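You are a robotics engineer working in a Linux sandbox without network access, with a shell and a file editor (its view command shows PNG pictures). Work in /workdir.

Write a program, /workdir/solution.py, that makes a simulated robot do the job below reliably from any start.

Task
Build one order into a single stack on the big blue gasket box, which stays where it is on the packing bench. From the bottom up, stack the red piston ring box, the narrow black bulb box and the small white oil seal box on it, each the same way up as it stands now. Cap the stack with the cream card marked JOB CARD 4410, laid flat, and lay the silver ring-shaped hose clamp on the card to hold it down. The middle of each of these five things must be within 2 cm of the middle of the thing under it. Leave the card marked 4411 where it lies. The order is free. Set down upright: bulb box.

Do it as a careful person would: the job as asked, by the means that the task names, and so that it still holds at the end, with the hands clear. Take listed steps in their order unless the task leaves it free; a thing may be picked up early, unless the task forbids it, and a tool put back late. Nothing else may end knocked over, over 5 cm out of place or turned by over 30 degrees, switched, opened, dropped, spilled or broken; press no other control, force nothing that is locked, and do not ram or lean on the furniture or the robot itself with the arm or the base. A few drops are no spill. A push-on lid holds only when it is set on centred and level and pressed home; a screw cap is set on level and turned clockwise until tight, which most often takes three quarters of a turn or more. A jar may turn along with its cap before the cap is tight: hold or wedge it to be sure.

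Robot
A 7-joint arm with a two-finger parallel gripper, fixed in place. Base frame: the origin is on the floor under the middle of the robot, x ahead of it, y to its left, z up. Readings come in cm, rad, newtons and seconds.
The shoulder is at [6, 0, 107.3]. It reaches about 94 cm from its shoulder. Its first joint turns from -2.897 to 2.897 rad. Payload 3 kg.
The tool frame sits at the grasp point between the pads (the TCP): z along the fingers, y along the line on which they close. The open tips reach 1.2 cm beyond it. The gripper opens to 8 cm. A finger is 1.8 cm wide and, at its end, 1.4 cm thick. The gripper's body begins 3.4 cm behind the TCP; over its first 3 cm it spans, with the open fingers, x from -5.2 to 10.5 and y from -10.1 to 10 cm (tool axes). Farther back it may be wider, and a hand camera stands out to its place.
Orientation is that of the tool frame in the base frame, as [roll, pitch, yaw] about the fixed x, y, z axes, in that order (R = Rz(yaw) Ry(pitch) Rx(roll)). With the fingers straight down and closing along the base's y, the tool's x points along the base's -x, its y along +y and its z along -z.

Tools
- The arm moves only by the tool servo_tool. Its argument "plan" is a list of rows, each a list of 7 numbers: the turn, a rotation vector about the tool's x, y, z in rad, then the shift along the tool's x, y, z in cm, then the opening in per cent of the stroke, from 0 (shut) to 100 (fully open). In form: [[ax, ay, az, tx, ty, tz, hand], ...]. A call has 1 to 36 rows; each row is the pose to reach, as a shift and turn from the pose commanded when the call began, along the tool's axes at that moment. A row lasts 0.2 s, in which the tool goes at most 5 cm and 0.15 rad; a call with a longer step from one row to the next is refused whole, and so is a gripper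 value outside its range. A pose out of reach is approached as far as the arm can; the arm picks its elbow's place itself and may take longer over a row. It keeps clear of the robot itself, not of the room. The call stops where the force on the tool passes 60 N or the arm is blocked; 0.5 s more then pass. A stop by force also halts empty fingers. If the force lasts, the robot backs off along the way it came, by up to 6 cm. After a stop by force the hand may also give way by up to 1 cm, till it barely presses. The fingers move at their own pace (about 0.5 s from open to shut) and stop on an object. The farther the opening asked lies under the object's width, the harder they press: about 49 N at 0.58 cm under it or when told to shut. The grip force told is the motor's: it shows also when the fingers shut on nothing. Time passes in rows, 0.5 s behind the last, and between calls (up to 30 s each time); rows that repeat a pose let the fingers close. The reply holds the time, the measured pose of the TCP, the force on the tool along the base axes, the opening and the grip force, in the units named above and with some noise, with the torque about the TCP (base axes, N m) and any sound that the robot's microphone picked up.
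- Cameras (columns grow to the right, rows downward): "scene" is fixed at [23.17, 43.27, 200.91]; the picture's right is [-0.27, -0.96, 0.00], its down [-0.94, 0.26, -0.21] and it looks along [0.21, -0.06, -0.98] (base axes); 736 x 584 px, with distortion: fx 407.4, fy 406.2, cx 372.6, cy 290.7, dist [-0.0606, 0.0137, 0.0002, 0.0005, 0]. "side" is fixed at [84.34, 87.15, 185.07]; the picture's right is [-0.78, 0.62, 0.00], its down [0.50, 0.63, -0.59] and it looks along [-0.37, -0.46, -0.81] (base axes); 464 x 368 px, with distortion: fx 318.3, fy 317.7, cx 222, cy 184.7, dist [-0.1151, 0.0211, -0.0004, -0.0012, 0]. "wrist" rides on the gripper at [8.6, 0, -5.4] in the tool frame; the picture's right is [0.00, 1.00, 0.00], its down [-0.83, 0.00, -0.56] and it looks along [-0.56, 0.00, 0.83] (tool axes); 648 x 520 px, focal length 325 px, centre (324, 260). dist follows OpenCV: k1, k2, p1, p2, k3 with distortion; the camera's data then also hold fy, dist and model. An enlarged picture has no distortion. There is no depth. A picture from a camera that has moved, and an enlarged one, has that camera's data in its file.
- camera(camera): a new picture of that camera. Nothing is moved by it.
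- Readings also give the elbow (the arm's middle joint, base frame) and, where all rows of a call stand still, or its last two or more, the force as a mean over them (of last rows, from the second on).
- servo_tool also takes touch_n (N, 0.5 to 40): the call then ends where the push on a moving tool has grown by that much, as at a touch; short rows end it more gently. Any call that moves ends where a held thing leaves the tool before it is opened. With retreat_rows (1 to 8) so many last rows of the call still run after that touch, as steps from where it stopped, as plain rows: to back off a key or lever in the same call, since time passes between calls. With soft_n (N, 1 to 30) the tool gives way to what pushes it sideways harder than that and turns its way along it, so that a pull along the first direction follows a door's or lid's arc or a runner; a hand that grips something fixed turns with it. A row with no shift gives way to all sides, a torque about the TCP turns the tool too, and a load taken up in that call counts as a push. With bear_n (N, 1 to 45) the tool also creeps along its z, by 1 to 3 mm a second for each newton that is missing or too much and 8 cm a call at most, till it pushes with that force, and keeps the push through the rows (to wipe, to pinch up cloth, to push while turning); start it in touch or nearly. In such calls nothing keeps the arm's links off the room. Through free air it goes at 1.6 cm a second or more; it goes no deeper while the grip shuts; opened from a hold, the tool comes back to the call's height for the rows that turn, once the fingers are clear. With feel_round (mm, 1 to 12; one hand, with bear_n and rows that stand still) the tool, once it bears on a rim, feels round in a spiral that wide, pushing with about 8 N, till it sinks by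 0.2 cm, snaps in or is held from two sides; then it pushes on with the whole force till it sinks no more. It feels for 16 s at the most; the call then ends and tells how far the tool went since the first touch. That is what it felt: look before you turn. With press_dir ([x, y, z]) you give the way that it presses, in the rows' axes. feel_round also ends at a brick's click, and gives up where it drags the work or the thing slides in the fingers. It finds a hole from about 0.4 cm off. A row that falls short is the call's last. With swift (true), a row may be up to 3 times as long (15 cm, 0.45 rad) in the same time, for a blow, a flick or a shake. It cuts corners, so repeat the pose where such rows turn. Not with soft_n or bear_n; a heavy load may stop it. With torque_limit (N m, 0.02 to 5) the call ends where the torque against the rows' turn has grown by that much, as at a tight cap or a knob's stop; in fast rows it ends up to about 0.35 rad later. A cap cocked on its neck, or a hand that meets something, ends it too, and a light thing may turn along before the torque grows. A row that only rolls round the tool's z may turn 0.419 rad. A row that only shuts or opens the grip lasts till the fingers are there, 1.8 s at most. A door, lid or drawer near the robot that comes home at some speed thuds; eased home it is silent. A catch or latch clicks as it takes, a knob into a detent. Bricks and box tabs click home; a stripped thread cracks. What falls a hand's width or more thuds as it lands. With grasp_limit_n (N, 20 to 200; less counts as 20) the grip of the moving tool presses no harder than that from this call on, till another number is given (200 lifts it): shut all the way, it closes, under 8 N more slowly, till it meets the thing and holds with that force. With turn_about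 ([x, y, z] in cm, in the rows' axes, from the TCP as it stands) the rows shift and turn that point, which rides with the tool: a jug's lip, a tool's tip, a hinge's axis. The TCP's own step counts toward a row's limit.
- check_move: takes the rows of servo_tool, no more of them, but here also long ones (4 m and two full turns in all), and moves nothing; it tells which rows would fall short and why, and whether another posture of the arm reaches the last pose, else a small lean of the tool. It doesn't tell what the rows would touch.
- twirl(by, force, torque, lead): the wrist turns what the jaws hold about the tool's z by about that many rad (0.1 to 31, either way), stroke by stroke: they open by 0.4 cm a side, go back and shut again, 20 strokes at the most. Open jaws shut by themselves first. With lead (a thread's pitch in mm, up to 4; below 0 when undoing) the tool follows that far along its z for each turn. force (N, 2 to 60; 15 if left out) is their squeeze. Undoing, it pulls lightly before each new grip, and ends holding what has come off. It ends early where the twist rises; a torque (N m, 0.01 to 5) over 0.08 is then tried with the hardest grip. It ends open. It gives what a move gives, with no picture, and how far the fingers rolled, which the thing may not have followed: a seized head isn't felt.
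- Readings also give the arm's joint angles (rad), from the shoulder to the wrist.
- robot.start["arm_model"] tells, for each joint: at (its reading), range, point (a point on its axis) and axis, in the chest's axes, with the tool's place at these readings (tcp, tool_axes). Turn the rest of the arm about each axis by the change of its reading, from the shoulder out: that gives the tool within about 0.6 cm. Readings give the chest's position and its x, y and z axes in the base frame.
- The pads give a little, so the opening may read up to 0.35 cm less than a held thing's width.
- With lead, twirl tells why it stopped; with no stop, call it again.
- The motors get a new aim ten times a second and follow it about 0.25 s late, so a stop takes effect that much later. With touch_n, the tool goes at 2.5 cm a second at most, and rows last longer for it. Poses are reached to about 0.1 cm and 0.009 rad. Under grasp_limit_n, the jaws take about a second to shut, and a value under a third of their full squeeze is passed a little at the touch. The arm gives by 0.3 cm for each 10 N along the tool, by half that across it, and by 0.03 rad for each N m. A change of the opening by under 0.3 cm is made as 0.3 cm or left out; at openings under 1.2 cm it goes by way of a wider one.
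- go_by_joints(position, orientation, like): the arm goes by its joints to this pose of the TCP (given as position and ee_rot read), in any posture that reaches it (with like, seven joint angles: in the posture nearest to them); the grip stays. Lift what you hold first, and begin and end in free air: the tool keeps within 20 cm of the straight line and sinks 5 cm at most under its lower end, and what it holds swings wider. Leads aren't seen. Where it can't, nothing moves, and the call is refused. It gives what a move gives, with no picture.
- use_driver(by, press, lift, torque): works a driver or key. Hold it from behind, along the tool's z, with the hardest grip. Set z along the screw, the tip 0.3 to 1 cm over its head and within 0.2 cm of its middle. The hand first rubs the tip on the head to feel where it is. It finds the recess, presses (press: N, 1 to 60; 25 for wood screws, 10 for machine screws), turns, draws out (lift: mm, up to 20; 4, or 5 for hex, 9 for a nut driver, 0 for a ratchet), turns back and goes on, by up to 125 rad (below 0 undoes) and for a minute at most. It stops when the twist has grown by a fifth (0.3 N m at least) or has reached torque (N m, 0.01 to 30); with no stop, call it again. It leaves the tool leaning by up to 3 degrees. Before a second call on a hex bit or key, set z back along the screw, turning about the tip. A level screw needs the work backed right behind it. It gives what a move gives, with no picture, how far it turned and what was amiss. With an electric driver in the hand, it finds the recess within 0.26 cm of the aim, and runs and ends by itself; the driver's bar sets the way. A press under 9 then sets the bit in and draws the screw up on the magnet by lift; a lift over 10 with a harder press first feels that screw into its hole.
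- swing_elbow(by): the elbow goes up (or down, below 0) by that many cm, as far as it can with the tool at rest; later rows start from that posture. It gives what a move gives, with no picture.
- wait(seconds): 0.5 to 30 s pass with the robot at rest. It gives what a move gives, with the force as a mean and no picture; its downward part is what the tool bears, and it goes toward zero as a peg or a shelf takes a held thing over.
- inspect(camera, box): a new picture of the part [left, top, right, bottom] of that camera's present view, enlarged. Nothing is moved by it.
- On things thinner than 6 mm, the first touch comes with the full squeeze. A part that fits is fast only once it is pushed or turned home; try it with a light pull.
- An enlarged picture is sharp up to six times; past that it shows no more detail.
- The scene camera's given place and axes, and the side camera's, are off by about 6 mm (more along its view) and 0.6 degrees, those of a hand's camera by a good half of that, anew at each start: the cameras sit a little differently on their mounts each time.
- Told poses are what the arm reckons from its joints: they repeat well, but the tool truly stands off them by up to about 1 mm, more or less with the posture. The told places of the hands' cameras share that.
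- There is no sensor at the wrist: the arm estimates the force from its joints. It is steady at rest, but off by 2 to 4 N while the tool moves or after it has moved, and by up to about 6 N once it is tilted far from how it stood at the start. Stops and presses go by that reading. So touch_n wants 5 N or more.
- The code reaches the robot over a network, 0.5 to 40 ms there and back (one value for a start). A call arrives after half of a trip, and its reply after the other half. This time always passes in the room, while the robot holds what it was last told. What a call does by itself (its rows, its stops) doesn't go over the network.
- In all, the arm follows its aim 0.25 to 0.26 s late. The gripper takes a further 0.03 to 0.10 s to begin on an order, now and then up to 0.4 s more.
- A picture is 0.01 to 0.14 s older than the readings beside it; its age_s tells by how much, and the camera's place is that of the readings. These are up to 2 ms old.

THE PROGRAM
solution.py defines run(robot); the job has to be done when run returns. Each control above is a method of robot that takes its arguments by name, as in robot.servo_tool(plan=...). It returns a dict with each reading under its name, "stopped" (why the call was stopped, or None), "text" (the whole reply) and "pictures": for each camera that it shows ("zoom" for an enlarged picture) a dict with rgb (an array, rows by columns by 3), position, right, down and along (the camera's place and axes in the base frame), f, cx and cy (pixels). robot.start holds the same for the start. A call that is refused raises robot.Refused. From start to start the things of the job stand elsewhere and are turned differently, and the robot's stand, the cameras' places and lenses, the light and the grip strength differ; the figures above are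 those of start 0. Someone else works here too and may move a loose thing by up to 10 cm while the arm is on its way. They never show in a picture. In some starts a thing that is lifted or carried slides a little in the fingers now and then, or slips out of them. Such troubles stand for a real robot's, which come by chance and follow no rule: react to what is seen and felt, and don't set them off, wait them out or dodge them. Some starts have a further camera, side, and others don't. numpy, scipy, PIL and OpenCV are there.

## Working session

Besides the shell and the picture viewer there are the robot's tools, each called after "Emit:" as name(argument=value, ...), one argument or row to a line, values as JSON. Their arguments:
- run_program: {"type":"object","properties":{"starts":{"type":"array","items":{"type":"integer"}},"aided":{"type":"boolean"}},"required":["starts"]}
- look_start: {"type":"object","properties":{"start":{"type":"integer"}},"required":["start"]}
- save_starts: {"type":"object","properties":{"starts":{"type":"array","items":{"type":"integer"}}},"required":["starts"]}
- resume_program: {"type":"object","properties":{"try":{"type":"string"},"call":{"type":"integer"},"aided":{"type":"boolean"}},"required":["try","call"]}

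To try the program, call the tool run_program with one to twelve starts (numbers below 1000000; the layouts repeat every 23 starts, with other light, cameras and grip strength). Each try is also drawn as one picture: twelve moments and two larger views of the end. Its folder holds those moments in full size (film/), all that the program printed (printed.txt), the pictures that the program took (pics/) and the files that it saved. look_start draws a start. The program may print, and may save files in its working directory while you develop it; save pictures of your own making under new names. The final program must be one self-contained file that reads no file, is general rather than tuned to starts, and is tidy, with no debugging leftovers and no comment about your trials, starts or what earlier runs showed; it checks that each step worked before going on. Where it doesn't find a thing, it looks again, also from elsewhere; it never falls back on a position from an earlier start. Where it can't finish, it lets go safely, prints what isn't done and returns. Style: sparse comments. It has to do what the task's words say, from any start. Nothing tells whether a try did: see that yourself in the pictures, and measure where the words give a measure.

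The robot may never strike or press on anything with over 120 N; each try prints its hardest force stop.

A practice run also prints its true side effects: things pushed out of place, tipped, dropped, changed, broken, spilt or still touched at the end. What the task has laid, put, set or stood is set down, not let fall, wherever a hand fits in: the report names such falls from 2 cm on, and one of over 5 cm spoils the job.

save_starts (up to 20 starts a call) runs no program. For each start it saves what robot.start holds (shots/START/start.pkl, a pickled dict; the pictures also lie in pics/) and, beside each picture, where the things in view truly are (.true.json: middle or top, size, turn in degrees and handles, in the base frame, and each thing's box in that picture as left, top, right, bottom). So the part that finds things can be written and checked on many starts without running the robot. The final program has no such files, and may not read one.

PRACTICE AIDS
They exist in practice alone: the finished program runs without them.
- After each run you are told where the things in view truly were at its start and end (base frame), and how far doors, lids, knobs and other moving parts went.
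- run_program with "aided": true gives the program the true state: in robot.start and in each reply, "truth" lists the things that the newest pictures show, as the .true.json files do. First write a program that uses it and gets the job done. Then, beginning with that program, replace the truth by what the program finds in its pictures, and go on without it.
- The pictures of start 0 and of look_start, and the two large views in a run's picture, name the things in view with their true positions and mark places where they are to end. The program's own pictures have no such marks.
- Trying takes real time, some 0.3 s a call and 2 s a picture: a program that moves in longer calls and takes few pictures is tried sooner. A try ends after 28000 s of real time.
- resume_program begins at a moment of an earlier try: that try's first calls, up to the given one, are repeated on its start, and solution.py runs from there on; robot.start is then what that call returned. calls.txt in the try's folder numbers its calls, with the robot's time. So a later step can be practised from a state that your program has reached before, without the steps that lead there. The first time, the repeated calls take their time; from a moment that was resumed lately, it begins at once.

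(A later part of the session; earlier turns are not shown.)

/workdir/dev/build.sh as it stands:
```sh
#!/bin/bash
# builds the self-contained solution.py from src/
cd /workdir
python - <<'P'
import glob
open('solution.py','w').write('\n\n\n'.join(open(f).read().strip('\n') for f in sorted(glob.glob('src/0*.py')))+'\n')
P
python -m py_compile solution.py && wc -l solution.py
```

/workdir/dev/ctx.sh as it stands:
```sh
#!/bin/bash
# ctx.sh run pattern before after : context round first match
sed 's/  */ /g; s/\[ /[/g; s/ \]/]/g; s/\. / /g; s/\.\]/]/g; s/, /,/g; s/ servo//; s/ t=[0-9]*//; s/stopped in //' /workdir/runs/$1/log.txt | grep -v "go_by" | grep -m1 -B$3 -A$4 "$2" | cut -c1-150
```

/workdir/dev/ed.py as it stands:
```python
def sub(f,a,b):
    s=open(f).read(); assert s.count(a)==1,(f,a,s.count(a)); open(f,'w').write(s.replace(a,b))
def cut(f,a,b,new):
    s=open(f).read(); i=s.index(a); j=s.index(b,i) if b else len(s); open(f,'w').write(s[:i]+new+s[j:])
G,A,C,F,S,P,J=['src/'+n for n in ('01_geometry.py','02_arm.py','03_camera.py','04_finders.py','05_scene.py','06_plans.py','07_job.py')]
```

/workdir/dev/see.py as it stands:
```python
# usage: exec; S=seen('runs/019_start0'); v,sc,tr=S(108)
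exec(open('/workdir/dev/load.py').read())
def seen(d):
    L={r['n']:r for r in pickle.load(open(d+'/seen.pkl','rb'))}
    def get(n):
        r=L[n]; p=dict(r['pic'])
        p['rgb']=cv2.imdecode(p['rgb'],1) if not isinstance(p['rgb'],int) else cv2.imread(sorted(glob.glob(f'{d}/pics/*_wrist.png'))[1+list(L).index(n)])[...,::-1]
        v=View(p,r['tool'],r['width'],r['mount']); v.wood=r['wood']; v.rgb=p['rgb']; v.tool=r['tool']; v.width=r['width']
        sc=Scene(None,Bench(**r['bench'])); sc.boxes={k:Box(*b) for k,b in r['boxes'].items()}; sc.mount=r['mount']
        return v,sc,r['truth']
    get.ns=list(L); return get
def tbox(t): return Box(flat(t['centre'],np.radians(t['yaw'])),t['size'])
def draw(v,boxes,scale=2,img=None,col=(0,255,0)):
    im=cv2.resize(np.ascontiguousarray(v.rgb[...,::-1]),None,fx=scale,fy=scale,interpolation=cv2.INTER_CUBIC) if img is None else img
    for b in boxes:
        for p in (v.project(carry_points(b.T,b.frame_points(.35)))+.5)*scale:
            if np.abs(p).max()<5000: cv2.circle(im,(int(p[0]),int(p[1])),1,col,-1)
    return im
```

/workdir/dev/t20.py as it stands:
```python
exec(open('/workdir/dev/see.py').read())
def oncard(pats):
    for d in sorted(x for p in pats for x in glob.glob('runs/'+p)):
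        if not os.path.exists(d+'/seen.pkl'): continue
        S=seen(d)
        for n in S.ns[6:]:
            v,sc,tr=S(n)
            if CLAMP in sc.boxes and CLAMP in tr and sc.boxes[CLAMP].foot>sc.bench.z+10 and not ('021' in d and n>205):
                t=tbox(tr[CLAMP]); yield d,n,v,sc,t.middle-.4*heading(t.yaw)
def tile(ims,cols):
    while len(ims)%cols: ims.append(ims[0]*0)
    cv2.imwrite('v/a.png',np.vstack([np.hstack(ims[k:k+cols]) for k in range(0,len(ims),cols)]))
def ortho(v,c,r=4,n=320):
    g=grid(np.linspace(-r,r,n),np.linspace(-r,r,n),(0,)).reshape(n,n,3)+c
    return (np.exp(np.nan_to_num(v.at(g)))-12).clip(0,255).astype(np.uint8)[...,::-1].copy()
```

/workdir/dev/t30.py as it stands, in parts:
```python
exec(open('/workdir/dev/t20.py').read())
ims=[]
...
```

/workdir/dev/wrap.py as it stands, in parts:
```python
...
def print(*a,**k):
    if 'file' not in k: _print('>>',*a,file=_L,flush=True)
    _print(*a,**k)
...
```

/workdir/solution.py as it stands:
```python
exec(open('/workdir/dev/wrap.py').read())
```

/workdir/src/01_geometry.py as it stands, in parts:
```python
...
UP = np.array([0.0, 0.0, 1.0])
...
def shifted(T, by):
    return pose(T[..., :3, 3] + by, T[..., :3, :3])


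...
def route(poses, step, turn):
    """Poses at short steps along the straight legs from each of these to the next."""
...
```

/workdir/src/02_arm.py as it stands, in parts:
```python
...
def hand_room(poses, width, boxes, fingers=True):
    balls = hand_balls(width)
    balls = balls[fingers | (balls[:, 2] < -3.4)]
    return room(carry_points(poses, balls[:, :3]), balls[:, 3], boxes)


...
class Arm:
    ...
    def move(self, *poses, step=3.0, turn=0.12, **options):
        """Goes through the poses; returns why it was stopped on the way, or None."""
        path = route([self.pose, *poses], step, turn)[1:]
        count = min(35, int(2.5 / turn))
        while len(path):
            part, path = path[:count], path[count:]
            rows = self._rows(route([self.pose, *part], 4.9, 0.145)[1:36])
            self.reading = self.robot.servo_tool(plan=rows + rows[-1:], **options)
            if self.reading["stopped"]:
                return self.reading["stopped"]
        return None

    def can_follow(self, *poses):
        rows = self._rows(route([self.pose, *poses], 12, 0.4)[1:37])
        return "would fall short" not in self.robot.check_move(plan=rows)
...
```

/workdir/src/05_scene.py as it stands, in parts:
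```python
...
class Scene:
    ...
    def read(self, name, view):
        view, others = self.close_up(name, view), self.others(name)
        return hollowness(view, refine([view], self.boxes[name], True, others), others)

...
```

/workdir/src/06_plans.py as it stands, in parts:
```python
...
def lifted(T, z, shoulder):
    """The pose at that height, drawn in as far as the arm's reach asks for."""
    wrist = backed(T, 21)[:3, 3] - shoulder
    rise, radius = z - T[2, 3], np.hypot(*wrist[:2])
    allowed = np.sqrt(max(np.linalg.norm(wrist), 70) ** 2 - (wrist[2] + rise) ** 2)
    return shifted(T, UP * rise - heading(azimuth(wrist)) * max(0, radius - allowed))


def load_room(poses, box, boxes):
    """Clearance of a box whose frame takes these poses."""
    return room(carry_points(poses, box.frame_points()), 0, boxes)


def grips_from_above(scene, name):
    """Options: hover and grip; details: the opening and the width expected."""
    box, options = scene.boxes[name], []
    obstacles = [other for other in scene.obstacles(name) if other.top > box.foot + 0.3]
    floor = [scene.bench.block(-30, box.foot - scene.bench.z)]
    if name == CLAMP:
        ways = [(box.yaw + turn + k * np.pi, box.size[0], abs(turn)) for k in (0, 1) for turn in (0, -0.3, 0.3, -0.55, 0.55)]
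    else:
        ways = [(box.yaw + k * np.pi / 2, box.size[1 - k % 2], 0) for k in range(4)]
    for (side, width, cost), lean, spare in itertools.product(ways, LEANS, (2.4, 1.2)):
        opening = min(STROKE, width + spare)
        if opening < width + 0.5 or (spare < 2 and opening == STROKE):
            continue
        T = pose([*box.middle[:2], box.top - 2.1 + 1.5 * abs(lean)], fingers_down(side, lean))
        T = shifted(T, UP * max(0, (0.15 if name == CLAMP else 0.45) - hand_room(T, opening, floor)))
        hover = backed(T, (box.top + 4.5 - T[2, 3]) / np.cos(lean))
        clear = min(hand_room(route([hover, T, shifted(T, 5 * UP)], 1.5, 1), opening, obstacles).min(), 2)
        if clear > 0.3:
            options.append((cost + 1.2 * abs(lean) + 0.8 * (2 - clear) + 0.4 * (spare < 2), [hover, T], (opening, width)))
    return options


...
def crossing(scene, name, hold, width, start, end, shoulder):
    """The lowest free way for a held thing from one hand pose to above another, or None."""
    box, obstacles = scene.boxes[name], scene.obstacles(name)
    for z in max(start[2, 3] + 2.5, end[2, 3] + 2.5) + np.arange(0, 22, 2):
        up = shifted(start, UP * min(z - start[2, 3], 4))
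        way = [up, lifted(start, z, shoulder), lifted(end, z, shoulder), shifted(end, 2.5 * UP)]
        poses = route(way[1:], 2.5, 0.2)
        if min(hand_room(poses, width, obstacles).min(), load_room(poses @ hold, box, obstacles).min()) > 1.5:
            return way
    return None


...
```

Emit:
run_program(
  starts=[82,86],
  aided=true,
)

```text
start 82: the program ran to its end; ended at 356 s after 220 calls; force stops 0; side effects: none; picture: runs/046_start82/film.png
truly, at the start (base frame, cm): piston ring box middle [79.1, 11.9, 89.4], turned 37.0 degrees; gasket set box middle [52.3, 30.3, 89.6], turned -38.0 degrees; bulb box middle [22.6, 65.9, 91.9], turned 142.0 degrees; oil seal box middle [32.8, 49.0, 89.4], turned -163.0 degrees; job card middle [17.3, 74.3, 87.9], turned -43.0 degrees; hose clamp middle [29.4, 71.9, 88.5], turned 149.0 degrees
truly, at the end (base frame, cm): piston ring box middle [52.1, 30.0, 92.9], turned 90.0 degrees; gasket set box middle [52.3, 30.3, 89.6], turned -38.0 degrees; bulb box middle [52.1, 30.0, 98.4], turned 97.0 degrees; oil seal box middle [52.2, 30.0, 103.9], turned 158.0 degrees; job card middle [52.2, 30.1, 105.4], turned -50.0 degrees; hose clamp middle [51.8, 30.3, 106.0], turned 149.0 degrees
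truly, parts that move: packing bench top centre drawer slides from 0 (shut) to 400 (open) mm: 0 at the start, 0 to 0 on the way, 0 at the end; label printer print button slides from 0 (shut) to 6 (open) mm: -0 at the start, -0 to -0 on the way, -0 at the end; label printer lid turns from 0 (shut) to 95 (open) degrees: -0 at the start, -0 to -0 on the way, -0 at the end; packing bench top right drawer slides from 0 (shut) to 400 (open) mm: 0 at the start, 0 to 0 on the way, 0 at the end; parcel scale platform slides from -1 (shut) to 8 (open) mm: -0 at the start, -0 to -0 on the way, -0 at the end; packing bench middle right drawer slides from 0 (shut) to 400 (open) mm: 0 at the start, 0 to 0 on the way, 0 at the end; packing bench middle centre drawer slides from 0 (shut) to 400 (open) mm: 0 at the start, 0 to 0 on the way, 0 at the end; packing bench top left drawer slides from 0 (shut) to 400 (open) mm: 0 at the start, 0 to 0 on the way, 0 at the end

start 86: the program ran to its end; ended at 276 s after 209 calls; force stops 0; side effects: none; picture: runs/046_start86/film.png
truly, at the start (base frame, cm): piston ring box middle [66.3, -46.1, 90.2], turned 152.0 degrees; gasket set box middle [67.7, -27.0, 90.5], turned -157.0 degrees; bulb box middle [74.5, 18.8, 92.7], turned 66.0 degrees; oil seal box middle [56.3, 11.5, 90.2], turned 39.0 degrees; job card middle [63.9, 30.2, 88.8], turned -83.0 degrees; hose clamp middle [55.8, 0.4, 89.3], turned -59.0 degrees
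truly, at the end (base frame, cm): piston ring box middle [70.7, -38.3, 92.0], turned 113.0 degrees; gasket set box middle [67.7, -27.0, 90.5], turned -157.0 degrees; bulb box middle [67.6, 15.8, 92.7], turned 74.0 degrees; oil seal box middle [56.3, 11.5, 90.2], turned 39.0 degrees; job card middle [63.9, 30.2, 88.8], turned -83.0 degrees; hose clamp middle [55.8, 0.4, 89.3], turned -59.0 degrees; label printer print button middle [94.3, -48.4, 98.5], slid to -0.0 (shut 0.0, open 0.6); label printer lid middle [107.2, -40.3, 103.3], turned to -0.0 degrees (shut 0.0, open 95.0)
truly, parts that move: label printer print button slides from 0 (shut) to 6 (open) mm: -0 at the start, -0 to -0 on the way, -0 at the end; label printer lid turns from 0 (shut) to 95 (open) degrees: -0 at the start, -0 to -0 on the way, -0 at the end; packing bench top centre drawer slides from 0 (shut) to 400 (open) mm: 0 at the start, 0 to 0 on the way, 0 at the end
Trying again: a move was cut short (stopped in row 6: the held thing left the tool; the commanded pose is now the measured one).
Trying again: the piston ring box seems to have been moved.
Trying again: no way to slide the piston ring box.
Trying again: no way to slide the piston ring box.
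Trying again: no way to slide the piston ring box.
Trying again: no way to slide the piston ring box.
Trying again: no way to slide the piston ring box.
Trying again: no way to slide the piston ring box.
Trying again: no way to slide the piston ring box.
Trying again: no way to slide the piston ring box.
Trying again: no way to slide the piston ring box.
Trying again: no way to slide the piston ring box.
Trying again: no way to slide the piston ring box.
Trying again: no way to slide the piston ring box.
Trying again: no way to slide the piston ring box.
Trying again: no way to slide the piston ring box.
Trying again: no way to slide the piston ring box.
Trying again: no way to slide the piston ring box.
Not done: the piston ring box isn't centred on the gasket box.
Not done: the bulb box isn't centred on the piston ring box.
Not done: the oil seal box isn't centred on the bulb box.
Not done: the job card 4410 isn't centred on the oil seal box.
Not done: the hose clamp isn't centred on the job card 4410.
```

```bash
cd /workdir && dev/ctx.sh 046_start86 "left the tool" 8 30
```

```text
 #89 n=3 p=[74.38 18.79 94.98] F=[-1 -1 1] w=5.33 g=0 T[74.5,18.8,92.7] y66 t0 
 #90 n=3 p=[74.39 18.79 94.98] F=[-1 -1 1] w=5.00 g=0 T[74.5,18.7,92.7] y65 t0 
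 #91 n=2 p=[74.39 18.79 94.98] F=[-1 -1 1] w=5.51 g=0 T[74.5,18.7,92.7] y65 t0 
 #92 n=3 p=[74.39 18.79 94.98] F=[-1 -1 1] w=5.22 g=0 T[74.5,18.7,92.7] y65 t0 
 #93 n=3 p=[74.39 18.79 94.98] F=[-1 -1 1] w=4.96 g=3 T[74.5,18.7,92.7] y65 t0 
carry
 choose 16 -> 14 cost 0.20 (least 0.20) q [0.66 0.58 -0.43 1.67 0.13 0.78 0.66] 0.1s
 #95 n=6 p=[74.36 18.83 98.89] F=[0 -0 -1] w=4.96 g=3 T[74.5,18.8,96.7] y65 t0 
 #96 n=26 p=[73.1 15.43 108.05] F=[0 1 1] w=4.92 g=0 T[68.1,15.8,92.7] y73 t0 STOP row 6: the held thing left the tool
>> Trying again: a move was cut short (row 6: the held thing left the tool; the commanded pose is now the measured one).
recover
put_back
 #97 n=3 p=[73.1 15.41 108.05] F=[0 1 0] w=7.22 g=0 T[68.1,15.8,92.7] y73 t0 
 #98 n=6 p=[72.11 15.79 112.96] F=[0 1 1] w=7.22 g=0 T[68.1,15.8,92.7] y73 t0 
locate piston ring box
 #99 n=4 p=[70.83 15.43 116.73] F=[1 1 1] w=7.22 g=0 T[68.1,15.8,92.7] y73 t0 
 #103 view
locate bulb box
 #107 view
 SEE bulb box NONE truth ([68.1,15.8,92.7],73.0,0)
stack bulb box
take bulb box
 choose 18 -> 18 cost 0.28 (least 0.00) q [0.84 0.27 -0.69 1.53 0.17 1.4 0.43] 0.1s
 #110 n=7 p=[67.96 15.7 101.29] F=[0 0 0] w=7.22 g=0 T[68.1,15.8,92.7] y73 t0 
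last_look bulb box
 #111 view
 #112 n=2 p=[67.9 15.84 101.21] F=[0 0 0] w=7.22 g=0 T[68.1,15.8,92.7] y73 t0 
 #113 n=15 p=[68.03 15.77 94.7] F=[-1 0 1] w=7.22 g=0 T[68.1,15.8,92.7] y73 t0 touch=6 
 #114 n=3 p=[68.04 15.74 94.68] F=[-1 -0 1] w=5.99 g=0 T[68.1,15.8,92.7] y73 t0 grasp=20 
 #115 n=3 p=[68.04 15.74 94.68] F=[-1 -0 1] w=5.70 g=0 T[68.1,15.8,92.7] y73 t0 
 #116 n=3 p=[68.04 15.75 94.68] F=[-1 -0 1] w=5.40 g=0 T[68.1,15.8,92.7] y73 t0 
 #117 n=2 p=[68.04 15.74 94.68] F=[-1 -0 1] w=5.81 g=0 T[68.1,15.8,92.7] y73 t0 
 #118 n=3 p=[68.04 15.74 94.68] F=[-1 -0 1] w=5.51 g=0 T[68.1,15.8,92.7] y73 t0 
 #119 n=2 p=[68.04 15.74 94.68] F=[-1 -0 1] w=5.92 g=0 T[68.1,15.8,92.7] y73 t0 
 #120 n=3 p=[68.04 15.74 94.69] F=[-1 -0 1] w=5.62 g=0 T[68.1,15.8,92.7] y73 t0 
 #121 n=3 p=[68.04 15.74 94.68] F=[-1 -0 1] w=5.33 g=0 T[68.1,15.8,92.7] y73 t0 
 #122 n=2 p=[68.04 15.74 94.68] F=[-1 -0 1] w=5.81 g=0 T[68.1,15.8,92.7] y73 t0 
 #123 n=3 p=[68.04 15.75 94.68] F=[-1 -0 1] w=5.51 g=0 T[68.1,15.8,92.7] y73 t0 
 #124 n=3 p=[68.04 15.74 94.69] F=[-1 -0 1] w=5.22 g=0 T[68.1,15.8,92.7] y73 t0 
```

View /workdir/runs/046_start86/film.png

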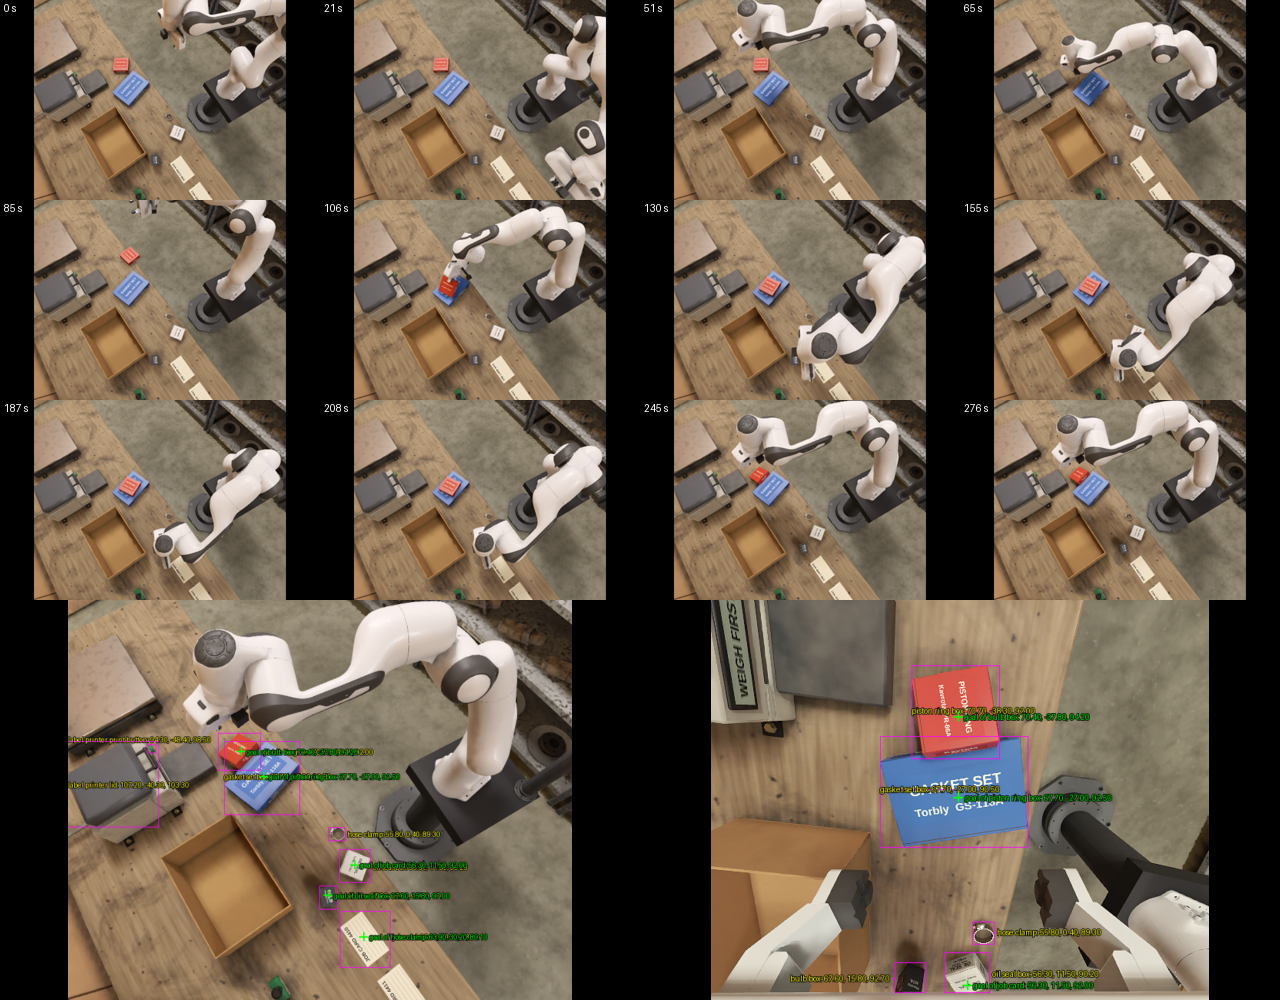

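```bash
cd /workdir && dev/ctx.sh 046_start86 "seems to have" 6 26; cat > dev/t33.py <<'E'
exec(open('/workdir/dev/t20.py').read())
S=seen('runs/'+sys.argv[1]); last=None
for n in S.ns:
    v,sc,tr=S(n); cur={k:(t['centre'],t['tilt']) for k,t in tr.items()}
    last=last or {}
    ch={k:c for k,c in cur.items() if k in last and np.linalg.norm(np.subtract(c[0],last[k][0]))>.3}
    if ch: print(n,ch)
    last.update(cur)
E
python dev/t33.py 046_start86
```

```text
 #133 n=3 p=[68.04 15.74 94.69] F=[-1 -0 1] w=4.96 g=3 T[68.1,15.7,92.7] y73 t0 
carry
 choose 16 -> 15 cost 0.08 (least 0.07) q [0.74 0.47 -0.55 1.84 0.3 0.92 0.35] 0.1s
 #135 n=5 p=[67.99 15.79 98.7] F=[-0 -1 -1] w=4.96 g=3 T[68.1,15.7,94.3] y74 t0 
 #136 n=22 p=[67.83 -26.88 103.5] F=[0 1 -0] w=4.96 g=2 T[67.3,-26.7,98.9] y73 t11 
 #137 view
>> Trying again: the piston ring box seems to have been moved.
recover
put_back
carry
 choose 1 -> 1 cost 0.34 (least 0.34) q [0.17 0.52 -0.71 1.58 0.36 1.17 -0.33] 0.0s
 #139 n=4 p=[67.85 -26.8 106.02] F=[1 -0 0] w=4.96 g=3 T[67.3,-26.6,101.4] y73 t11 
 #140 n=24 p=[67.97 15.71 97.41] F=[-1 0 5] w=4.96 g=2 T[67.5,15.8,92.9] y74 t7 
 #141 n=15 p=[67.99 15.69 95.43] F=[0 0 1] w=4.96 g=3 T[67.6,15.8,92.8] y74 t0 touch=6 STOP row 12: touch
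let_go
 #142 n=5 p=[68 15.69 95.52] F=[0 0 1] w=7.25 g=0 T[67.6,15.8,92.7] y74 t0 
 #143 n=3 p=[68 15.69 95.52] F=[0 0 1] w=7.25 g=0 T[67.6,15.8,92.7] y74 t0 
 #144 n=6 p=[68 15.75 100.52] F=[0 1 0] w=7.25 g=0 T[67.6,15.8,92.7] y74 t0 
locate piston ring box
 #145 n=7 p=[67.1 15.45 116.73] F=[-0 1 2] w=7.25 g=0 T[67.6,15.8,92.7] y74 t0 
 #149 view
 SEE piston ring box NONE truth ([70.7,-38.3,92.0],113.0,22)
 SEE piston ring box [70.78 -38 90.24] yaw 20 err [0.08 0.3 -1.76] truth ([70.7,-38.3,92.0],113.0,22)
stack piston ring box
 choose 14 -> 14 cost 1.20 (least 0.84) q [-1.18 0.42 0.09 2.19 1.87 1.36 -1.07] 0.1s
shove piston ring box
>> Trying again: no way to slide the piston ring box.
recover
locate piston ring box
 #153 view
 SEE piston ring box [70.4 -38.55 90.24] yaw 27 err [-0.3 -0.25 -1.76] truth ([70.7,-38.3,92.0],113.0,22)
stack piston ring box
 choose 24 -> 24 cost 1.24 (least 0.80) q [-1.18 0.44 0.09 2.15 1.86 1.36 -1.06] 0.2s
47 {'piston ring box': ([58.2, -50.0, 90.2], 0)}
58 {'piston ring box': ([68.8, -26.4, 99.1], 38)}
67 {'piston ring box': ([68.0, -27.0, 93.7], 0)}
103 {'bulb box': ([68.1, 15.8, 92.7], 0)}
137 {'piston ring box': ([70.7, -38.3, 92.0], 22), 'bulb box': ([67.3, -26.7, 98.9], 11)}
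149 {'bulb box': ([67.6, 15.8, 92.7], 0)}
```

```bash
cd /workdir && cat > /tmp/e.py <<'E'
exec(open('dev/ed.py').read())
cut(P,'    for z in max(start[2, 3] + 2.5','    return None\n\n\ndef tilted','''    for z in max(start[2, 3], end[2, 3]) + SAG + np.arange(1.5, 22, 2):
        way = [shifted(start, 4 * UP), lifted(start, z, shoulder), lifted(end, z, shoulder), shifted(end, (SAG + 0.5) * UP)]
        poses = route(way[1:3], 2.5, 0.2)
        loads = np.concatenate([route(way[1:], 2.5, 0.2) @ hold, shifted(poses @ hold, -SAG * UP)])
        if min(hand_room(route(way[1:], 2.5, 0.2), width, obstacles).min(), load_room(loads, box, obstacles).min()) > 1.2:
            return way
''')
sub(P,'LEANS =','SAG = 3.5               # how far a carried thing may slide down in the fingers unnoticed\nLEANS =')
sub(P,'box.top - 2.1 + 1.5 * abs(lean)','box.top - 2.6 + 2.3 * abs(lean)')
E
python /tmp/e.py
```

```text
(no output)
```

Emit:
run_program(
  starts=[92,93,94,95,96,97,98,99],
  aided=true,
)

```text
start 92: the program ran to its end; ended at 388 s after 230 calls; force stops 0; side effects: none; picture: runs/047_start92/film.png
truly, at the start (base frame, cm): piston ring box middle [85.2, 9.1, 89.8], turned 6.0 degrees; gasket set box middle [59.5, 41.9, 90.1], turned 18.0 degrees; bulb box middle [18.7, 75.5, 92.3], turned 28.0 degrees; oil seal box middle [41.1, 60.1, 89.8], turned -69.0 degrees; job card middle [32.4, 76.9, 88.3], turned -45.0 degrees; hose clamp middle [47.2, 66.6, 88.9], turned 48.0 degrees
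truly, at the end (base frame, cm): piston ring box middle [59.3, 42.4, 93.3], turned 67.0 degrees; gasket set box middle [59.5, 42.0, 90.1], turned 18.0 degrees; bulb box middle [59.3, 42.3, 98.8], turned 28.0 degrees; oil seal box middle [59.4, 42.3, 104.3], turned -114.0 degrees; job card middle [59.3, 42.4, 105.8], turned -40.0 degrees; hose clamp middle [59.7, 42.8, 106.5], turned 42.0 degrees; shipping box middle [71.3, 69.1, 94.8], turned -45.0 degrees
truly, parts that move: packing bench top centre drawer slides from 0 (shut) to 400 (open) mm: 0 at the start, 0 to 0 on the way, 0 at the end; label printer print button slides from 0 (shut) to 6 (open) mm: -0 at the start, -0 to -0 on the way, -0 at the end; packing bench top right drawer slides from 0 (shut) to 400 (open) mm: 0 at the start, 0 to 0 on the way, 0 at the end; packing bench middle right drawer slides from 0 (shut) to 400 (open) mm: 0 at the start, 0 to 0 on the way, 0 at the end; label printer lid turns from 0 (shut) to 95 (open) degrees: -0 at the start, -0 to -0 on the way, -0 at the end; packing bench middle centre drawer slides from 0 (shut) to 400 (open) mm: 0 at the start, 0 to 0 on the way, 0 at the end; packing bench top left drawer slides from 0 (shut) to 400 (open) mm: 0 at the start, 0 to 0 on the way, 0 at the end; packing bench middle left drawer slides from 0 (shut) to 400 (open) mm: 0 at the start, 0 to 0 on the way, 0 at the end
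Trying again: the hose clamp seems to have been moved.

start 93: the program ran to its end; ended at 453 s after 296 calls; force stops 0; side effects: none; picture: runs/047_start93/film.png
truly, at the start (base frame, cm): piston ring box middle [66.0, 23.3, 88.7], turned -102.0 degrees; gasket set box middle [58.2, 40.4, 89.0], turned 48.0 degrees; bulb box middle [53.7, 58.5, 91.2], turned 34.0 degrees; oil seal box middle [47.1, 49.7, 88.7], turned 123.0 degrees; job card middle [30.8, 73.9, 87.3], turned -48.0 degrees; hose clamp middle [35.4, 81.3, 87.8], turned 176.0 degrees; job card middle [19.4, 86.5, 87.3], turned -48.0 degrees
truly, at the end (base frame, cm): piston ring box middle [58.2, 40.4, 92.2], turned -78.0 degrees; gasket set box middle [58.2, 40.4, 89.0], turned 48.0 degrees; bulb box middle [58.2, 40.4, 97.7], turned 12.0 degrees; oil seal box middle [58.2, 40.5, 103.2], turned 153.0 degrees; job card middle [58.2, 40.5, 104.8], turned -43.0 degrees; hose clamp middle [57.9, 40.7, 105.4], turned 154.0 degrees; shipping box middle [69.2, 64.0, 93.7], turned -48.0 degrees
truly, parts that move: label printer print button slides from 0 (shut) to 6 (open) mm: -0 at the start, -0 to -0 on the way, -0 at the end; packing bench top centre drawer slides from 0 (shut) to 400 (open) mm: 0 at the start, 0 to 0 on the way, 0 at the end; packing bench middle centre drawer slides from 0 (shut) to 400 (open) mm: 0 at the start, 0 to 0 on the way, 0 at the end; label printer lid turns from 0 (shut) to 95 (open) degrees: -0 at the start, -0 to -0 on the way, -0 at the end; packing bench bottom centre drawer slides from 0 (shut) to 400 (open) mm: 0 at the start, 0 to 0 on the way, 0 at the end; packing bench top left drawer slides from 0 (shut) to 400 (open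) mm: 0 at the start, 0 to 0 on the way, 0 at the end; packing bench middle left drawer slides from 0 (shut) to 400 (open) mm: 0 at the start, 0 to 0 on the way, 0 at the end; bottom right small parts cabinet drawer slides from 0 (shut) to 125 (open) mm: 0 at the start, 0 to 0 on the way, 0 at the end
Trying again: a move was cut short (stopped in row 5: the held thing left the tool; the commanded pose is now the measured one).
Trying again: a move was cut short (stopped in row 4: the held thing left the tool; the commanded pose is now the measured one).

start 94: the program ran to its end; ended at 425 s after 233 calls; force stops 0; side effects: none; picture: runs/047_start94/film.png
truly, at the start (base frame, cm): piston ring box middle [81.9, 20.8, 90.1], turned -56.0 degrees; gasket set box middle [60.1, 40.1, 90.4], turned 7.0 degrees; bulb box middle [21.3, 69.2, 92.6], turned -168.0 degrees; oil seal box middle [49.6, 62.2, 90.1], turned 107.0 degrees; job card middle [28.8, 76.4, 88.7], turned -42.0 degrees; hose clamp middle [38.1, 70.6, 89.2], turned -44.0 degrees
truly, at the end (base frame, cm): piston ring box middle [60.1, 40.7, 93.6], turned 1.0 degrees; gasket set box middle [60.1, 40.2, 90.4], turned 7.0 degrees; bulb box middle [60.0, 40.7, 99.1], turned -168.0 degrees; oil seal box middle [60.0, 40.6, 104.6], turned 70.0 degrees; job card middle [60.0, 40.6, 106.2], turned -44.0 degrees; hose clamp middle [60.3, 40.2, 106.8], turned -44.0 degrees
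truly, parts that move: packing bench top centre drawer slides from 0 (shut) to 400 (open) mm: 0 at the start, 0 to 0 on the way, 0 at the end; label printer print button slides from 0 (shut) to 6 (open) mm: -0 at the start, -0 to -0 on the way, -0 at the end; label printer lid turns from 0 (shut) to 95 (open) degrees: -0 at the start, -0 to -0 on the way, -0 at the end; packing bench middle centre drawer slides from 0 (shut) to 400 (open) mm: 0 at the start, 0 to 0 on the way, 0 at the end; packing bench top right drawer slides from 0 (shut) to 400 (open) mm: 0 at the start, 0 to 0 on the way, 0 at the end; packing bench top left drawer slides from 0 (shut) to 400 (open) mm: 0 at the start, 0 to 0 on the way, 0 at the end; packing bench middle left drawer slides from 0 (shut) to 400 (open) mm: 0 at the start, 0 to 0 on the way, 0 at the end; packing bench bottom centre drawer slides from 0 (shut) to 400 (open) mm: 0 at the start, 0 to 0 on the way, 0 at the end

start 95: the program ran to its end; ended at 403 s after 240 calls; force stops 0; side effects: none; picture: runs/047_start95/film.png
truly, at the start (base frame, cm): piston ring box middle [86.0, 5.6, 89.8], turned -75.0 degrees; gasket set box middle [70.5, 24.8, 90.0], turned 132.0 degrees; bulb box middle [34.8, 44.8, 92.3], turned 177.0 degrees; oil seal box middle [53.7, 38.5, 89.8], turned -144.0 degrees; job card middle [36.7, 62.6, 88.3], turned -47.0 degrees; hose clamp middle [39.1, 51.2, 88.9], turned 63.0 degrees
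truly, at the end (base frame, cm): piston ring box middle [70.7, 25.6, 93.3], turned -13.0 degrees; gasket set box middle [70.5, 24.8, 90.0], turned 132.0 degrees; bulb box middle [70.7, 25.7, 98.8], turned 177.0 degrees; oil seal box middle [70.7, 25.7, 104.3], turned -116.0 degrees; job card middle [70.7, 25.7, 105.8], turned -40.0 degrees; hose clamp middle [70.8, 26.1, 106.4], turned 63.0 degrees; shipping box middle [75.4, 53.8, 94.8], turned -47.0 degrees
truly, parts that move: label printer print button slides from 0 (shut) to 6 (open) mm: -0 at the start, -0 to -0 on the way, -0 at the end; label printer lid turns from 0 (shut) to 95 (open) degrees: -0 at the start, -0 to -0 on the way, -0 at the end; packing bench top centre drawer slides from 0 (shut) to 400 (open) mm: 0 at the start, 0 to 0 on the way, 0 at the end; packing bench top right drawer slides from 0 (shut) to 400 (open) mm: 0 at the start, 0 to 0 on the way, 0 at the end; packing bench middle centre drawer slides from 0 (shut) to 400 (open) mm: 0 at the start, 0 to 0 on the way, 0 at the end; packing bench bottom centre drawer slides from 0 (shut) to 400 (open) mm: 0 at the start, 0 to 0 on the way, 0 at the end; packing bench top left drawer slides from 0 (shut) to 400 (open) mm: 0 at the start, 0 to 0 on the way, 0 at the end; packing bench middle left drawer slides from 0 (shut) to 400 (open) mm: 0 at the start, 0 to 0 on the way, 0 at the end

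start 96: the program ran to its end; ended at 454 s after 275 calls; force stops 0; side effects: none; picture: runs/047_start96/film.png
truly, at the start (base frame, cm): piston ring box middle [75.3, 4.9, 90.1], turned 91.0 degrees; gasket set box middle [68.0, 26.4, 90.4], turned 132.0 degrees; bulb box middle [38.5, 50.0, 92.6], turned -33.0 degrees; oil seal box middle [49.7, 43.9, 90.1], turned 61.0 degrees; job card middle [33.7, 61.4, 88.7], turned -48.0 degrees; hose clamp middle [24.7, 50.9, 89.2], turned 10.0 degrees
truly, at the end (base frame, cm): piston ring box middle [67.9, 26.6, 93.6], turned 77.0 degrees; gasket set box middle [68.0, 26.4, 90.4], turned 132.0 degrees; bulb box middle [67.9, 26.6, 99.1], turned -79.0 degrees; oil seal box middle [68.0, 26.6, 104.6], turned 64.0 degrees; job card middle [67.9, 26.6, 106.1], turned -47.0 degrees; hose clamp middle [68.4, 26.7, 106.8], turned 10.0 degrees; shipping box middle [72.2, 51.9, 95.1], turned -48.0 degrees
truly, parts that move: label printer print button slides from 0 (shut) to 6 (open) mm: -0 at the start, -0 to -0 on the way, -0 at the end; packing bench top centre drawer slides from 0 (shut) to 400 (open) mm: 0 at the start, 0 to 0 on the way, 0 at the end; label printer lid turns from 0 (shut) to 95 (open) degrees: -0 at the start, -0 to -0 on the way, -0 at the end; packing bench top left drawer slides from 0 (shut) to 400 (open) mm: 0 at the start, 0 to 0 on the way, 0 at the end; packing bench middle left drawer slides from 0 (shut) to 400 (open) mm: 0 at the start, 0 to 0 on the way, 0 at the end; packing bench middle centre drawer slides from 0 (shut) to 400 (open) mm: 0 at the start, 0 to 0 on the way, 0 at the end
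Trying again: the oil seal box isn't in the hand.

start 97: the program ran to its end; ended at 403 s after 245 calls; force stops 0; side effects: none; picture: runs/047_start97/film.png
truly, at the start (base frame, cm): piston ring box middle [79.9, 13.9, 88.8], turned 84.0 degrees; gasket set box middle [61.5, 41.1, 89.0], turned -84.0 degrees; bulb box middle [12.5, 73.7, 91.3], turned 110.0 degrees; oil seal box middle [44.0, 59.6, 88.8], turned -50.0 degrees; job card middle [27.1, 75.6, 87.3], turned -42.0 degrees; hose clamp middle [36.4, 78.6, 87.9], turned -85.0 degrees
truly, at the end (base frame, cm): piston ring box middle [61.5, 41.2, 92.3], turned 99.0 degrees; gasket set box middle [61.5, 41.1, 89.0], turned -84.0 degrees; bulb box middle [61.4, 41.2, 97.8], turned 110.0 degrees; oil seal box middle [61.4, 41.3, 103.3], turned -20.0 degrees; job card middle [61.4, 41.3, 104.8], turned -37.0 degrees; hose clamp middle [61.5, 40.9, 105.4], turned -82.0 degrees; shipping box middle [66.4, 70.1, 93.8], turned -42.0 degrees
truly, parts that move: label printer print button slides from 0 (shut) to 6 (open) mm: -0 at the start, -0 to -0 on the way, -0 at the end; packing bench top centre drawer slides from 0 (shut) to 400 (open) mm: 0 at the start, 0 to 0 on the way, 0 at the end; label printer lid turns from 0 (shut) to 95 (open) degrees: -0 at the start, -0 to -0 on the way, -0 at the end; packing bench middle centre drawer slides from 0 (shut) to 400 (open) mm: 0 at the start, 0 to 0 on the way, 0 at the end; packing bench top right drawer slides from 0 (shut) to 400 (open) mm: 0 at the start, 0 to 0 on the way, 0 at the end; packing bench top left drawer slides from 0 (shut) to 400 (open) mm: 0 at the start, 0 to 0 on the way, 0 at the end; packing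 bench middle left drawer slides from 0 (shut) to 400 (open) mm: 0 at the start, 0 to 0 on the way, 0 at the end; packing bench bottom centre drawer slides from 0 (shut) to 400 (open) mm: 0 at the start, 0 to 0 on the way, 0 at the end
Trying again: a move was cut short (stopped in row 7: the held thing left the tool; the commanded pose is now the measured one).

start 98: the program ran to its end; ended at 372 s after 228 calls; force stops 0; side effects: none; picture: runs/047_start98/film.png
truly, at the start (base frame, cm): piston ring box middle [57.9, 21.5, 89.2], turned 47.0 degrees; gasket set box middle [46.0, 38.5, 89.4], turned -62.0 degrees; bulb box middle [6.9, 71.9, 91.7], turned 44.0 degrees; oil seal box middle [30.2, 52.5, 89.2], turned -96.0 degrees; job card middle [18.1, 71.5, 87.7], turned -42.0 degrees; hose clamp middle [35.5, 61.0, 88.3], turned -2.0 degrees
truly, at the end (base frame, cm): piston ring box middle [45.3, 39.0, 92.7], turned 96.0 degrees; gasket set box middle [46.0, 38.6, 89.4], turned -62.0 degrees; bulb box middle [45.3, 38.9, 98.2], turned 22.0 degrees; oil seal box middle [45.3, 38.9, 103.7], turned -111.0 degrees; job card middle [45.3, 38.9, 105.2], turned -43.0 degrees; hose clamp middle [45.7, 38.7, 105.8], turned -25.0 degrees; shipping box middle [57.3, 65.7, 94.2], turned -42.0 degrees
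truly, parts that move: label printer print button slides from 0 (shut) to 6 (open) mm: -0 at the start, -0 to -0 on the way, -0 at the end; packing bench top centre drawer slides from 0 (shut) to 400 (open) mm: 0 at the start, 0 to 0 on the way, 0 at the end; packing bench middle centre drawer slides from 0 (shut) to 400 (open) mm: 0 at the start, 0 to 0 on the way, 0 at the end; label printer lid turns from 0 (shut) to 95 (open) degrees: -0 at the start, -0 to -0 on the way, -0 at the end; packing bench bottom centre drawer slides from 0 (shut) to 400 (open) mm: 0 at the start, 0 to 0 on the way, 0 at the end; packing bench top left drawer slides from 0 (shut) to 400 (open) mm: 0 at the start, 0 to 0 on the way, 0 at the end; packing bench middle left drawer slides from 0 (shut) to 400 (open) mm: 0 at the start, 0 to 0 on the way, 0 at the end
Trying again: the hose clamp seems to have been moved.

start 99: the program ran to its end; ended at 447 s after 249 calls; force stops 0; side effects: none; picture: runs/047_start99/film.png
truly, at the start (base frame, cm): piston ring box middle [84.3, 36.8, 89.0], turned 111.0 degrees; gasket set box middle [58.1, 36.5, 89.2], turned -135.0 degrees; bulb box middle [29.5, 71.0, 91.5], turned -149.0 degrees; oil seal box middle [43.6, 51.6, 89.0], turned -79.0 degrees; job card middle [35.4, 74.8, 87.5], turned -48.0 degrees; hose clamp middle [50.3, 67.6, 88.1], turned -20.0 degrees
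truly, at the end (base frame, cm): piston ring box middle [57.9, 35.7, 92.5], turned -178.0 degrees; gasket set box middle [58.1, 36.6, 89.2], turned -135.0 degrees; bulb box middle [58.0, 35.7, 98.0], turned -149.0 degrees; oil seal box middle [58.0, 35.6, 103.5], turned -117.0 degrees; job card middle [58.0, 35.8, 105.0], turned -49.0 degrees; hose clamp middle [58.4, 35.6, 105.6], turned -20.0 degrees
truly, parts that move: label printer print button slides from 0 (shut) to 6 (open) mm: -0 at the start, -0 to -0 on the way, -0 at the end; label printer lid turns from 0 (shut) to 95 (open) degrees: -0 at the start, -0 to -0 on the way, -0 at the end; packing bench top centre drawer slides from 0 (shut) to 400 (open) mm: 0 at the start, 0 to 0 on the way, 0 at the end; packing bench middle centre drawer slides from 0 (shut) to 400 (open) mm: 0 at the start, 0 to 0 on the way, 0 at the end; packing bench bottom centre drawer slides from 0 (shut) to 400 (open) mm: 0 at the start, 0 to 0 on the way, 0 at the end; packing bench top left drawer slides from 0 (shut) to 400 (open) mm: 0 at the start, 0 to 0 on the way, 0 at the end; packing bench middle left drawer slides from 0 (shut) to 400 (open) mm: 0 at the start, 0 to 0 on the way, 0 at the end
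```

```bash
cd /workdir; for r in 93 96 97; do grep -B3 "left the tool$\|left the tool \|isn't in" runs/047_start$r/log.txt | sed 's/  */ /g; s/\[ /[/g; s/\. / /g; s/, /,/g; s/ servo//; s/ t=[0-9]*//' | grep "#" | cut -c1-150; done; dev/build.sh
```

```text
 #130 n=3 p=[47.03 49.72 89.14] F=[0 -2 1.] w=6.98 g=3 T[47.0,49.7,88.8] y123 t0 
 #132 n=5 p=[47.08 49.72 93.11] F=[1 -1 -1.] w=6.91 g=0 T[47.1,49.7,88.7] y123 t0 STOP stopped in row 5: the held thing left the tool
 #165 n=6 p=[47.14 49.76 93.18] F=[0 -1 0.] w=6.98 g=3 T[47.1,49.7,92.8] y123 t0 
 #166 n=15 p=[47.02 49.54 100.1 ] F=[-0 -1 1.] w=6.91 g=0 T[47.1,49.6,88.7] y124 t0 STOP stopped in row 4: the held thing left the tool
 #101 n=3 p=[38.55 50.05 94.18] F=[1 -0 0.] w=3.98 g=1 T[38.6,50.0,92.7] y-34 t0 
 #102 n=2 p=[38.55 50.05 94.18] F=[2 -0 0.] w=4.47 g=0 T[38.6,50.0,92.6] y-34 t0 
 #103 n=3 p=[38.55 50.05 94.18] F=[2 -0 0.] w=4.17 g=0 T[38.6,50.0,92.6] y-34 t0 
 #104 n=3 p=[38.56 50.05 94.19] F=[2 -0 0.] w=3.90 g=12 T[38.6,50.0,92.7] y-34 t0 STOP stopped in row 3: the held thing left the tool
 #143 n=6 p=[49.66 43.84 94.34] F=[2 -1 -2.] w=6.95 g=2 T[49.7,43.9,94.1] y61 t0 
 #144 n=19 p=[67.97 26.6 108.86] F=[1 1 0.] w=6.90 g=0 T[49.8,44.0,90.1] y61 t0 
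 #177 n=6 p=[36.44 79.04 92.88] F=[-0 2 -1.] w=3.98 g=25 T[36.3,78.7,91.9] y-86 t0 
 #178 n=11 p=[39.65 67.89 93.9 ] F=[1 2 0.] w=0.94 g=0 T[38.4,71.4,87.9] y-86 t0 STOP stopped in row 7: the held thing left the tool
1539 solution.py
```

Emit:
run_program(
  starts=[100,101,102],
)

```text
start 100: the program ran to its end; ended at 368 s after 220 calls; force stops 0; side effects: none; picture: runs/048_start100/film.png
truly, at the start (base frame, cm): piston ring box middle [75.5, 10.3, 88.6], turned -174.0 degrees; gasket set box middle [61.0, 23.8, 88.8], turned -117.0 degrees; bulb box middle [50.9, 45.4, 91.1], turned 140.0 degrees; oil seal box middle [29.9, 49.6, 88.6], turned 71.0 degrees; job card middle [36.1, 61.1, 87.1], turned -51.0 degrees; hose clamp middle [41.1, 46.4, 87.7], turned 160.0 degrees; job card middle [25.3, 74.2, 87.1], turned -51.0 degrees
truly, at the end (base frame, cm): piston ring box middle [60.9, 23.8, 92.1], turned 163.0 degrees; gasket set box middle [61.0, 23.9, 88.8], turned -117.0 degrees; bulb box middle [60.9, 23.8, 97.6], turned 140.0 degrees; oil seal box middle [60.9, 23.8, 103.1], turned 60.0 degrees; job card middle [60.8, 23.8, 104.6], turned -55.0 degrees; hose clamp middle [60.4, 24.0, 105.2], turned 160.0 degrees; shipping box middle [74.0, 49.4, 93.6], turned -51.0 degrees
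truly, parts that move: label printer print button slides from 0 (shut) to 6 (open) mm: -0 at the start, -0 to -0 on the way, -0 at the end; label printer lid turns from 0 (shut) to 95 (open) degrees: -0 at the start, -0 to -0 on the way, -0 at the end; packing bench top centre drawer slides from 0 (shut) to 400 (open) mm: 0 at the start, 0 to 0 on the way, 0 at the end; packing bench top left drawer slides from 0 (shut) to 400 (open) mm: 0 at the start, 0 to 0 on the way, 0 at the end
Trying again: the hose clamp seems to have been moved.

start 101: the program ran to its end; ended at 386 s after 240 calls; force stops 0; side effects: none; picture: runs/048_start101/film.png
truly, at the start (base frame, cm): piston ring box middle [81.7, 15.6, 90.5], turned -167.0 degrees; gasket set box middle [56.7, 41.4, 90.7], turned 11.0 degrees; bulb box middle [42.4, 75.5, 93.0], turned 92.0 degrees; oil seal box middle [36.8, 54.0, 90.5], turned 27.0 degrees; job card middle [27.1, 75.3, 89.0], turned -41.0 degrees; hose clamp middle [17.3, 68.8, 89.6], turned -118.0 degrees
truly, at the end (base frame, cm): piston ring box middle [56.7, 41.3, 94.0], turned -178.0 degrees; gasket set box middle [56.7, 41.5, 90.7], turned 11.0 degrees; bulb box middle [56.7, 41.3, 99.5], turned 69.0 degrees; oil seal box middle [56.7, 41.3, 105.0], turned 70.0 degrees; job card middle [56.8, 41.3, 106.5], turned -37.0 degrees; hose clamp middle [56.6, 41.0, 107.1], turned -118.0 degrees
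truly, parts that move: packing bench top centre drawer slides from 0 (shut) to 400 (open) mm: 0 at the start, 0 to 0 on the way, 0 at the end; label printer lid turns from 0 (shut) to 95 (open) degrees: -0 at the start, -0 to -0 on the way, -0 at the end; label printer print button slides from 0 (shut) to 6 (open) mm: -0 at the start, -0 to -0 on the way, -0 at the end; packing bench top left drawer slides from 0 (shut) to 400 (open) mm: 0 at the start, 0 to 0 on the way, 0 at the end

start 102: the program ran to its end; ended at 571 s after 338 calls; force stops 0; side effects: none; picture: runs/048_start102/film.png
truly, at the start (base frame, cm): piston ring box middle [87.0, 36.7, 88.9], turned -93.0 degrees; gasket set box middle [63.0, 40.5, 89.2], turned -125.0 degrees; bulb box middle [41.8, 51.2, 91.4], turned -97.0 degrees; oil seal box middle [54.0, 53.5, 88.9], turned -41.0 degrees; job card middle [39.2, 70.4, 87.4], turned -46.0 degrees; hose clamp middle [29.7, 69.4, 88.0], turned -79.0 degrees
truly, at the end (base frame, cm): piston ring box middle [63.0, 40.4, 92.4], turned -77.0 degrees; gasket set box middle [63.0, 40.5, 89.2], turned -125.0 degrees; bulb box middle [63.1, 40.5, 97.9], turned -97.0 degrees; oil seal box middle [63.0, 40.5, 103.4], turned -24.0 degrees; job card middle [62.9, 40.6, 104.9], turned -35.0 degrees; hose clamp middle [63.0, 40.2, 105.6], turned -80.0 degrees; shipping box middle [78.0, 62.2, 93.9], turned -46.0 degrees
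truly, parts that move: label printer print button slides from 0 (shut) to 6 (open) mm: -0 at the start, -0 to -0 on the way, -0 at the end; label printer lid turns from 0 (shut) to 95 (open) degrees: -0 at the start, -0 to -0 on the way, -0 at the end; packing bench top centre drawer slides from 0 (shut) to 400 (open) mm: 0 at the start, 0 to 0 on the way, 0 at the end; packing bench middle centre drawer slides from 0 (shut) to 400 (open) mm: 0 at the start, 0 to 0 on the way, 0 at the end; packing bench bottom centre drawer slides from 0 (shut) to 400 (open) mm: 0 at the start, 0 to 0 on the way, 0 at the end; packing bench top left drawer slides from 0 (shut) to 400 (open) mm: 0 at the start, 0 to 0 on the way, 0 at the end
Trying again: the piston ring box droops in the fingers.
Trying again: the piston ring box seems to have been moved.
Trying again: the piston ring box isn't in the hand.
Trying again: no way to slide the piston ring box.
Trying again: no way to slide the piston ring box.
```

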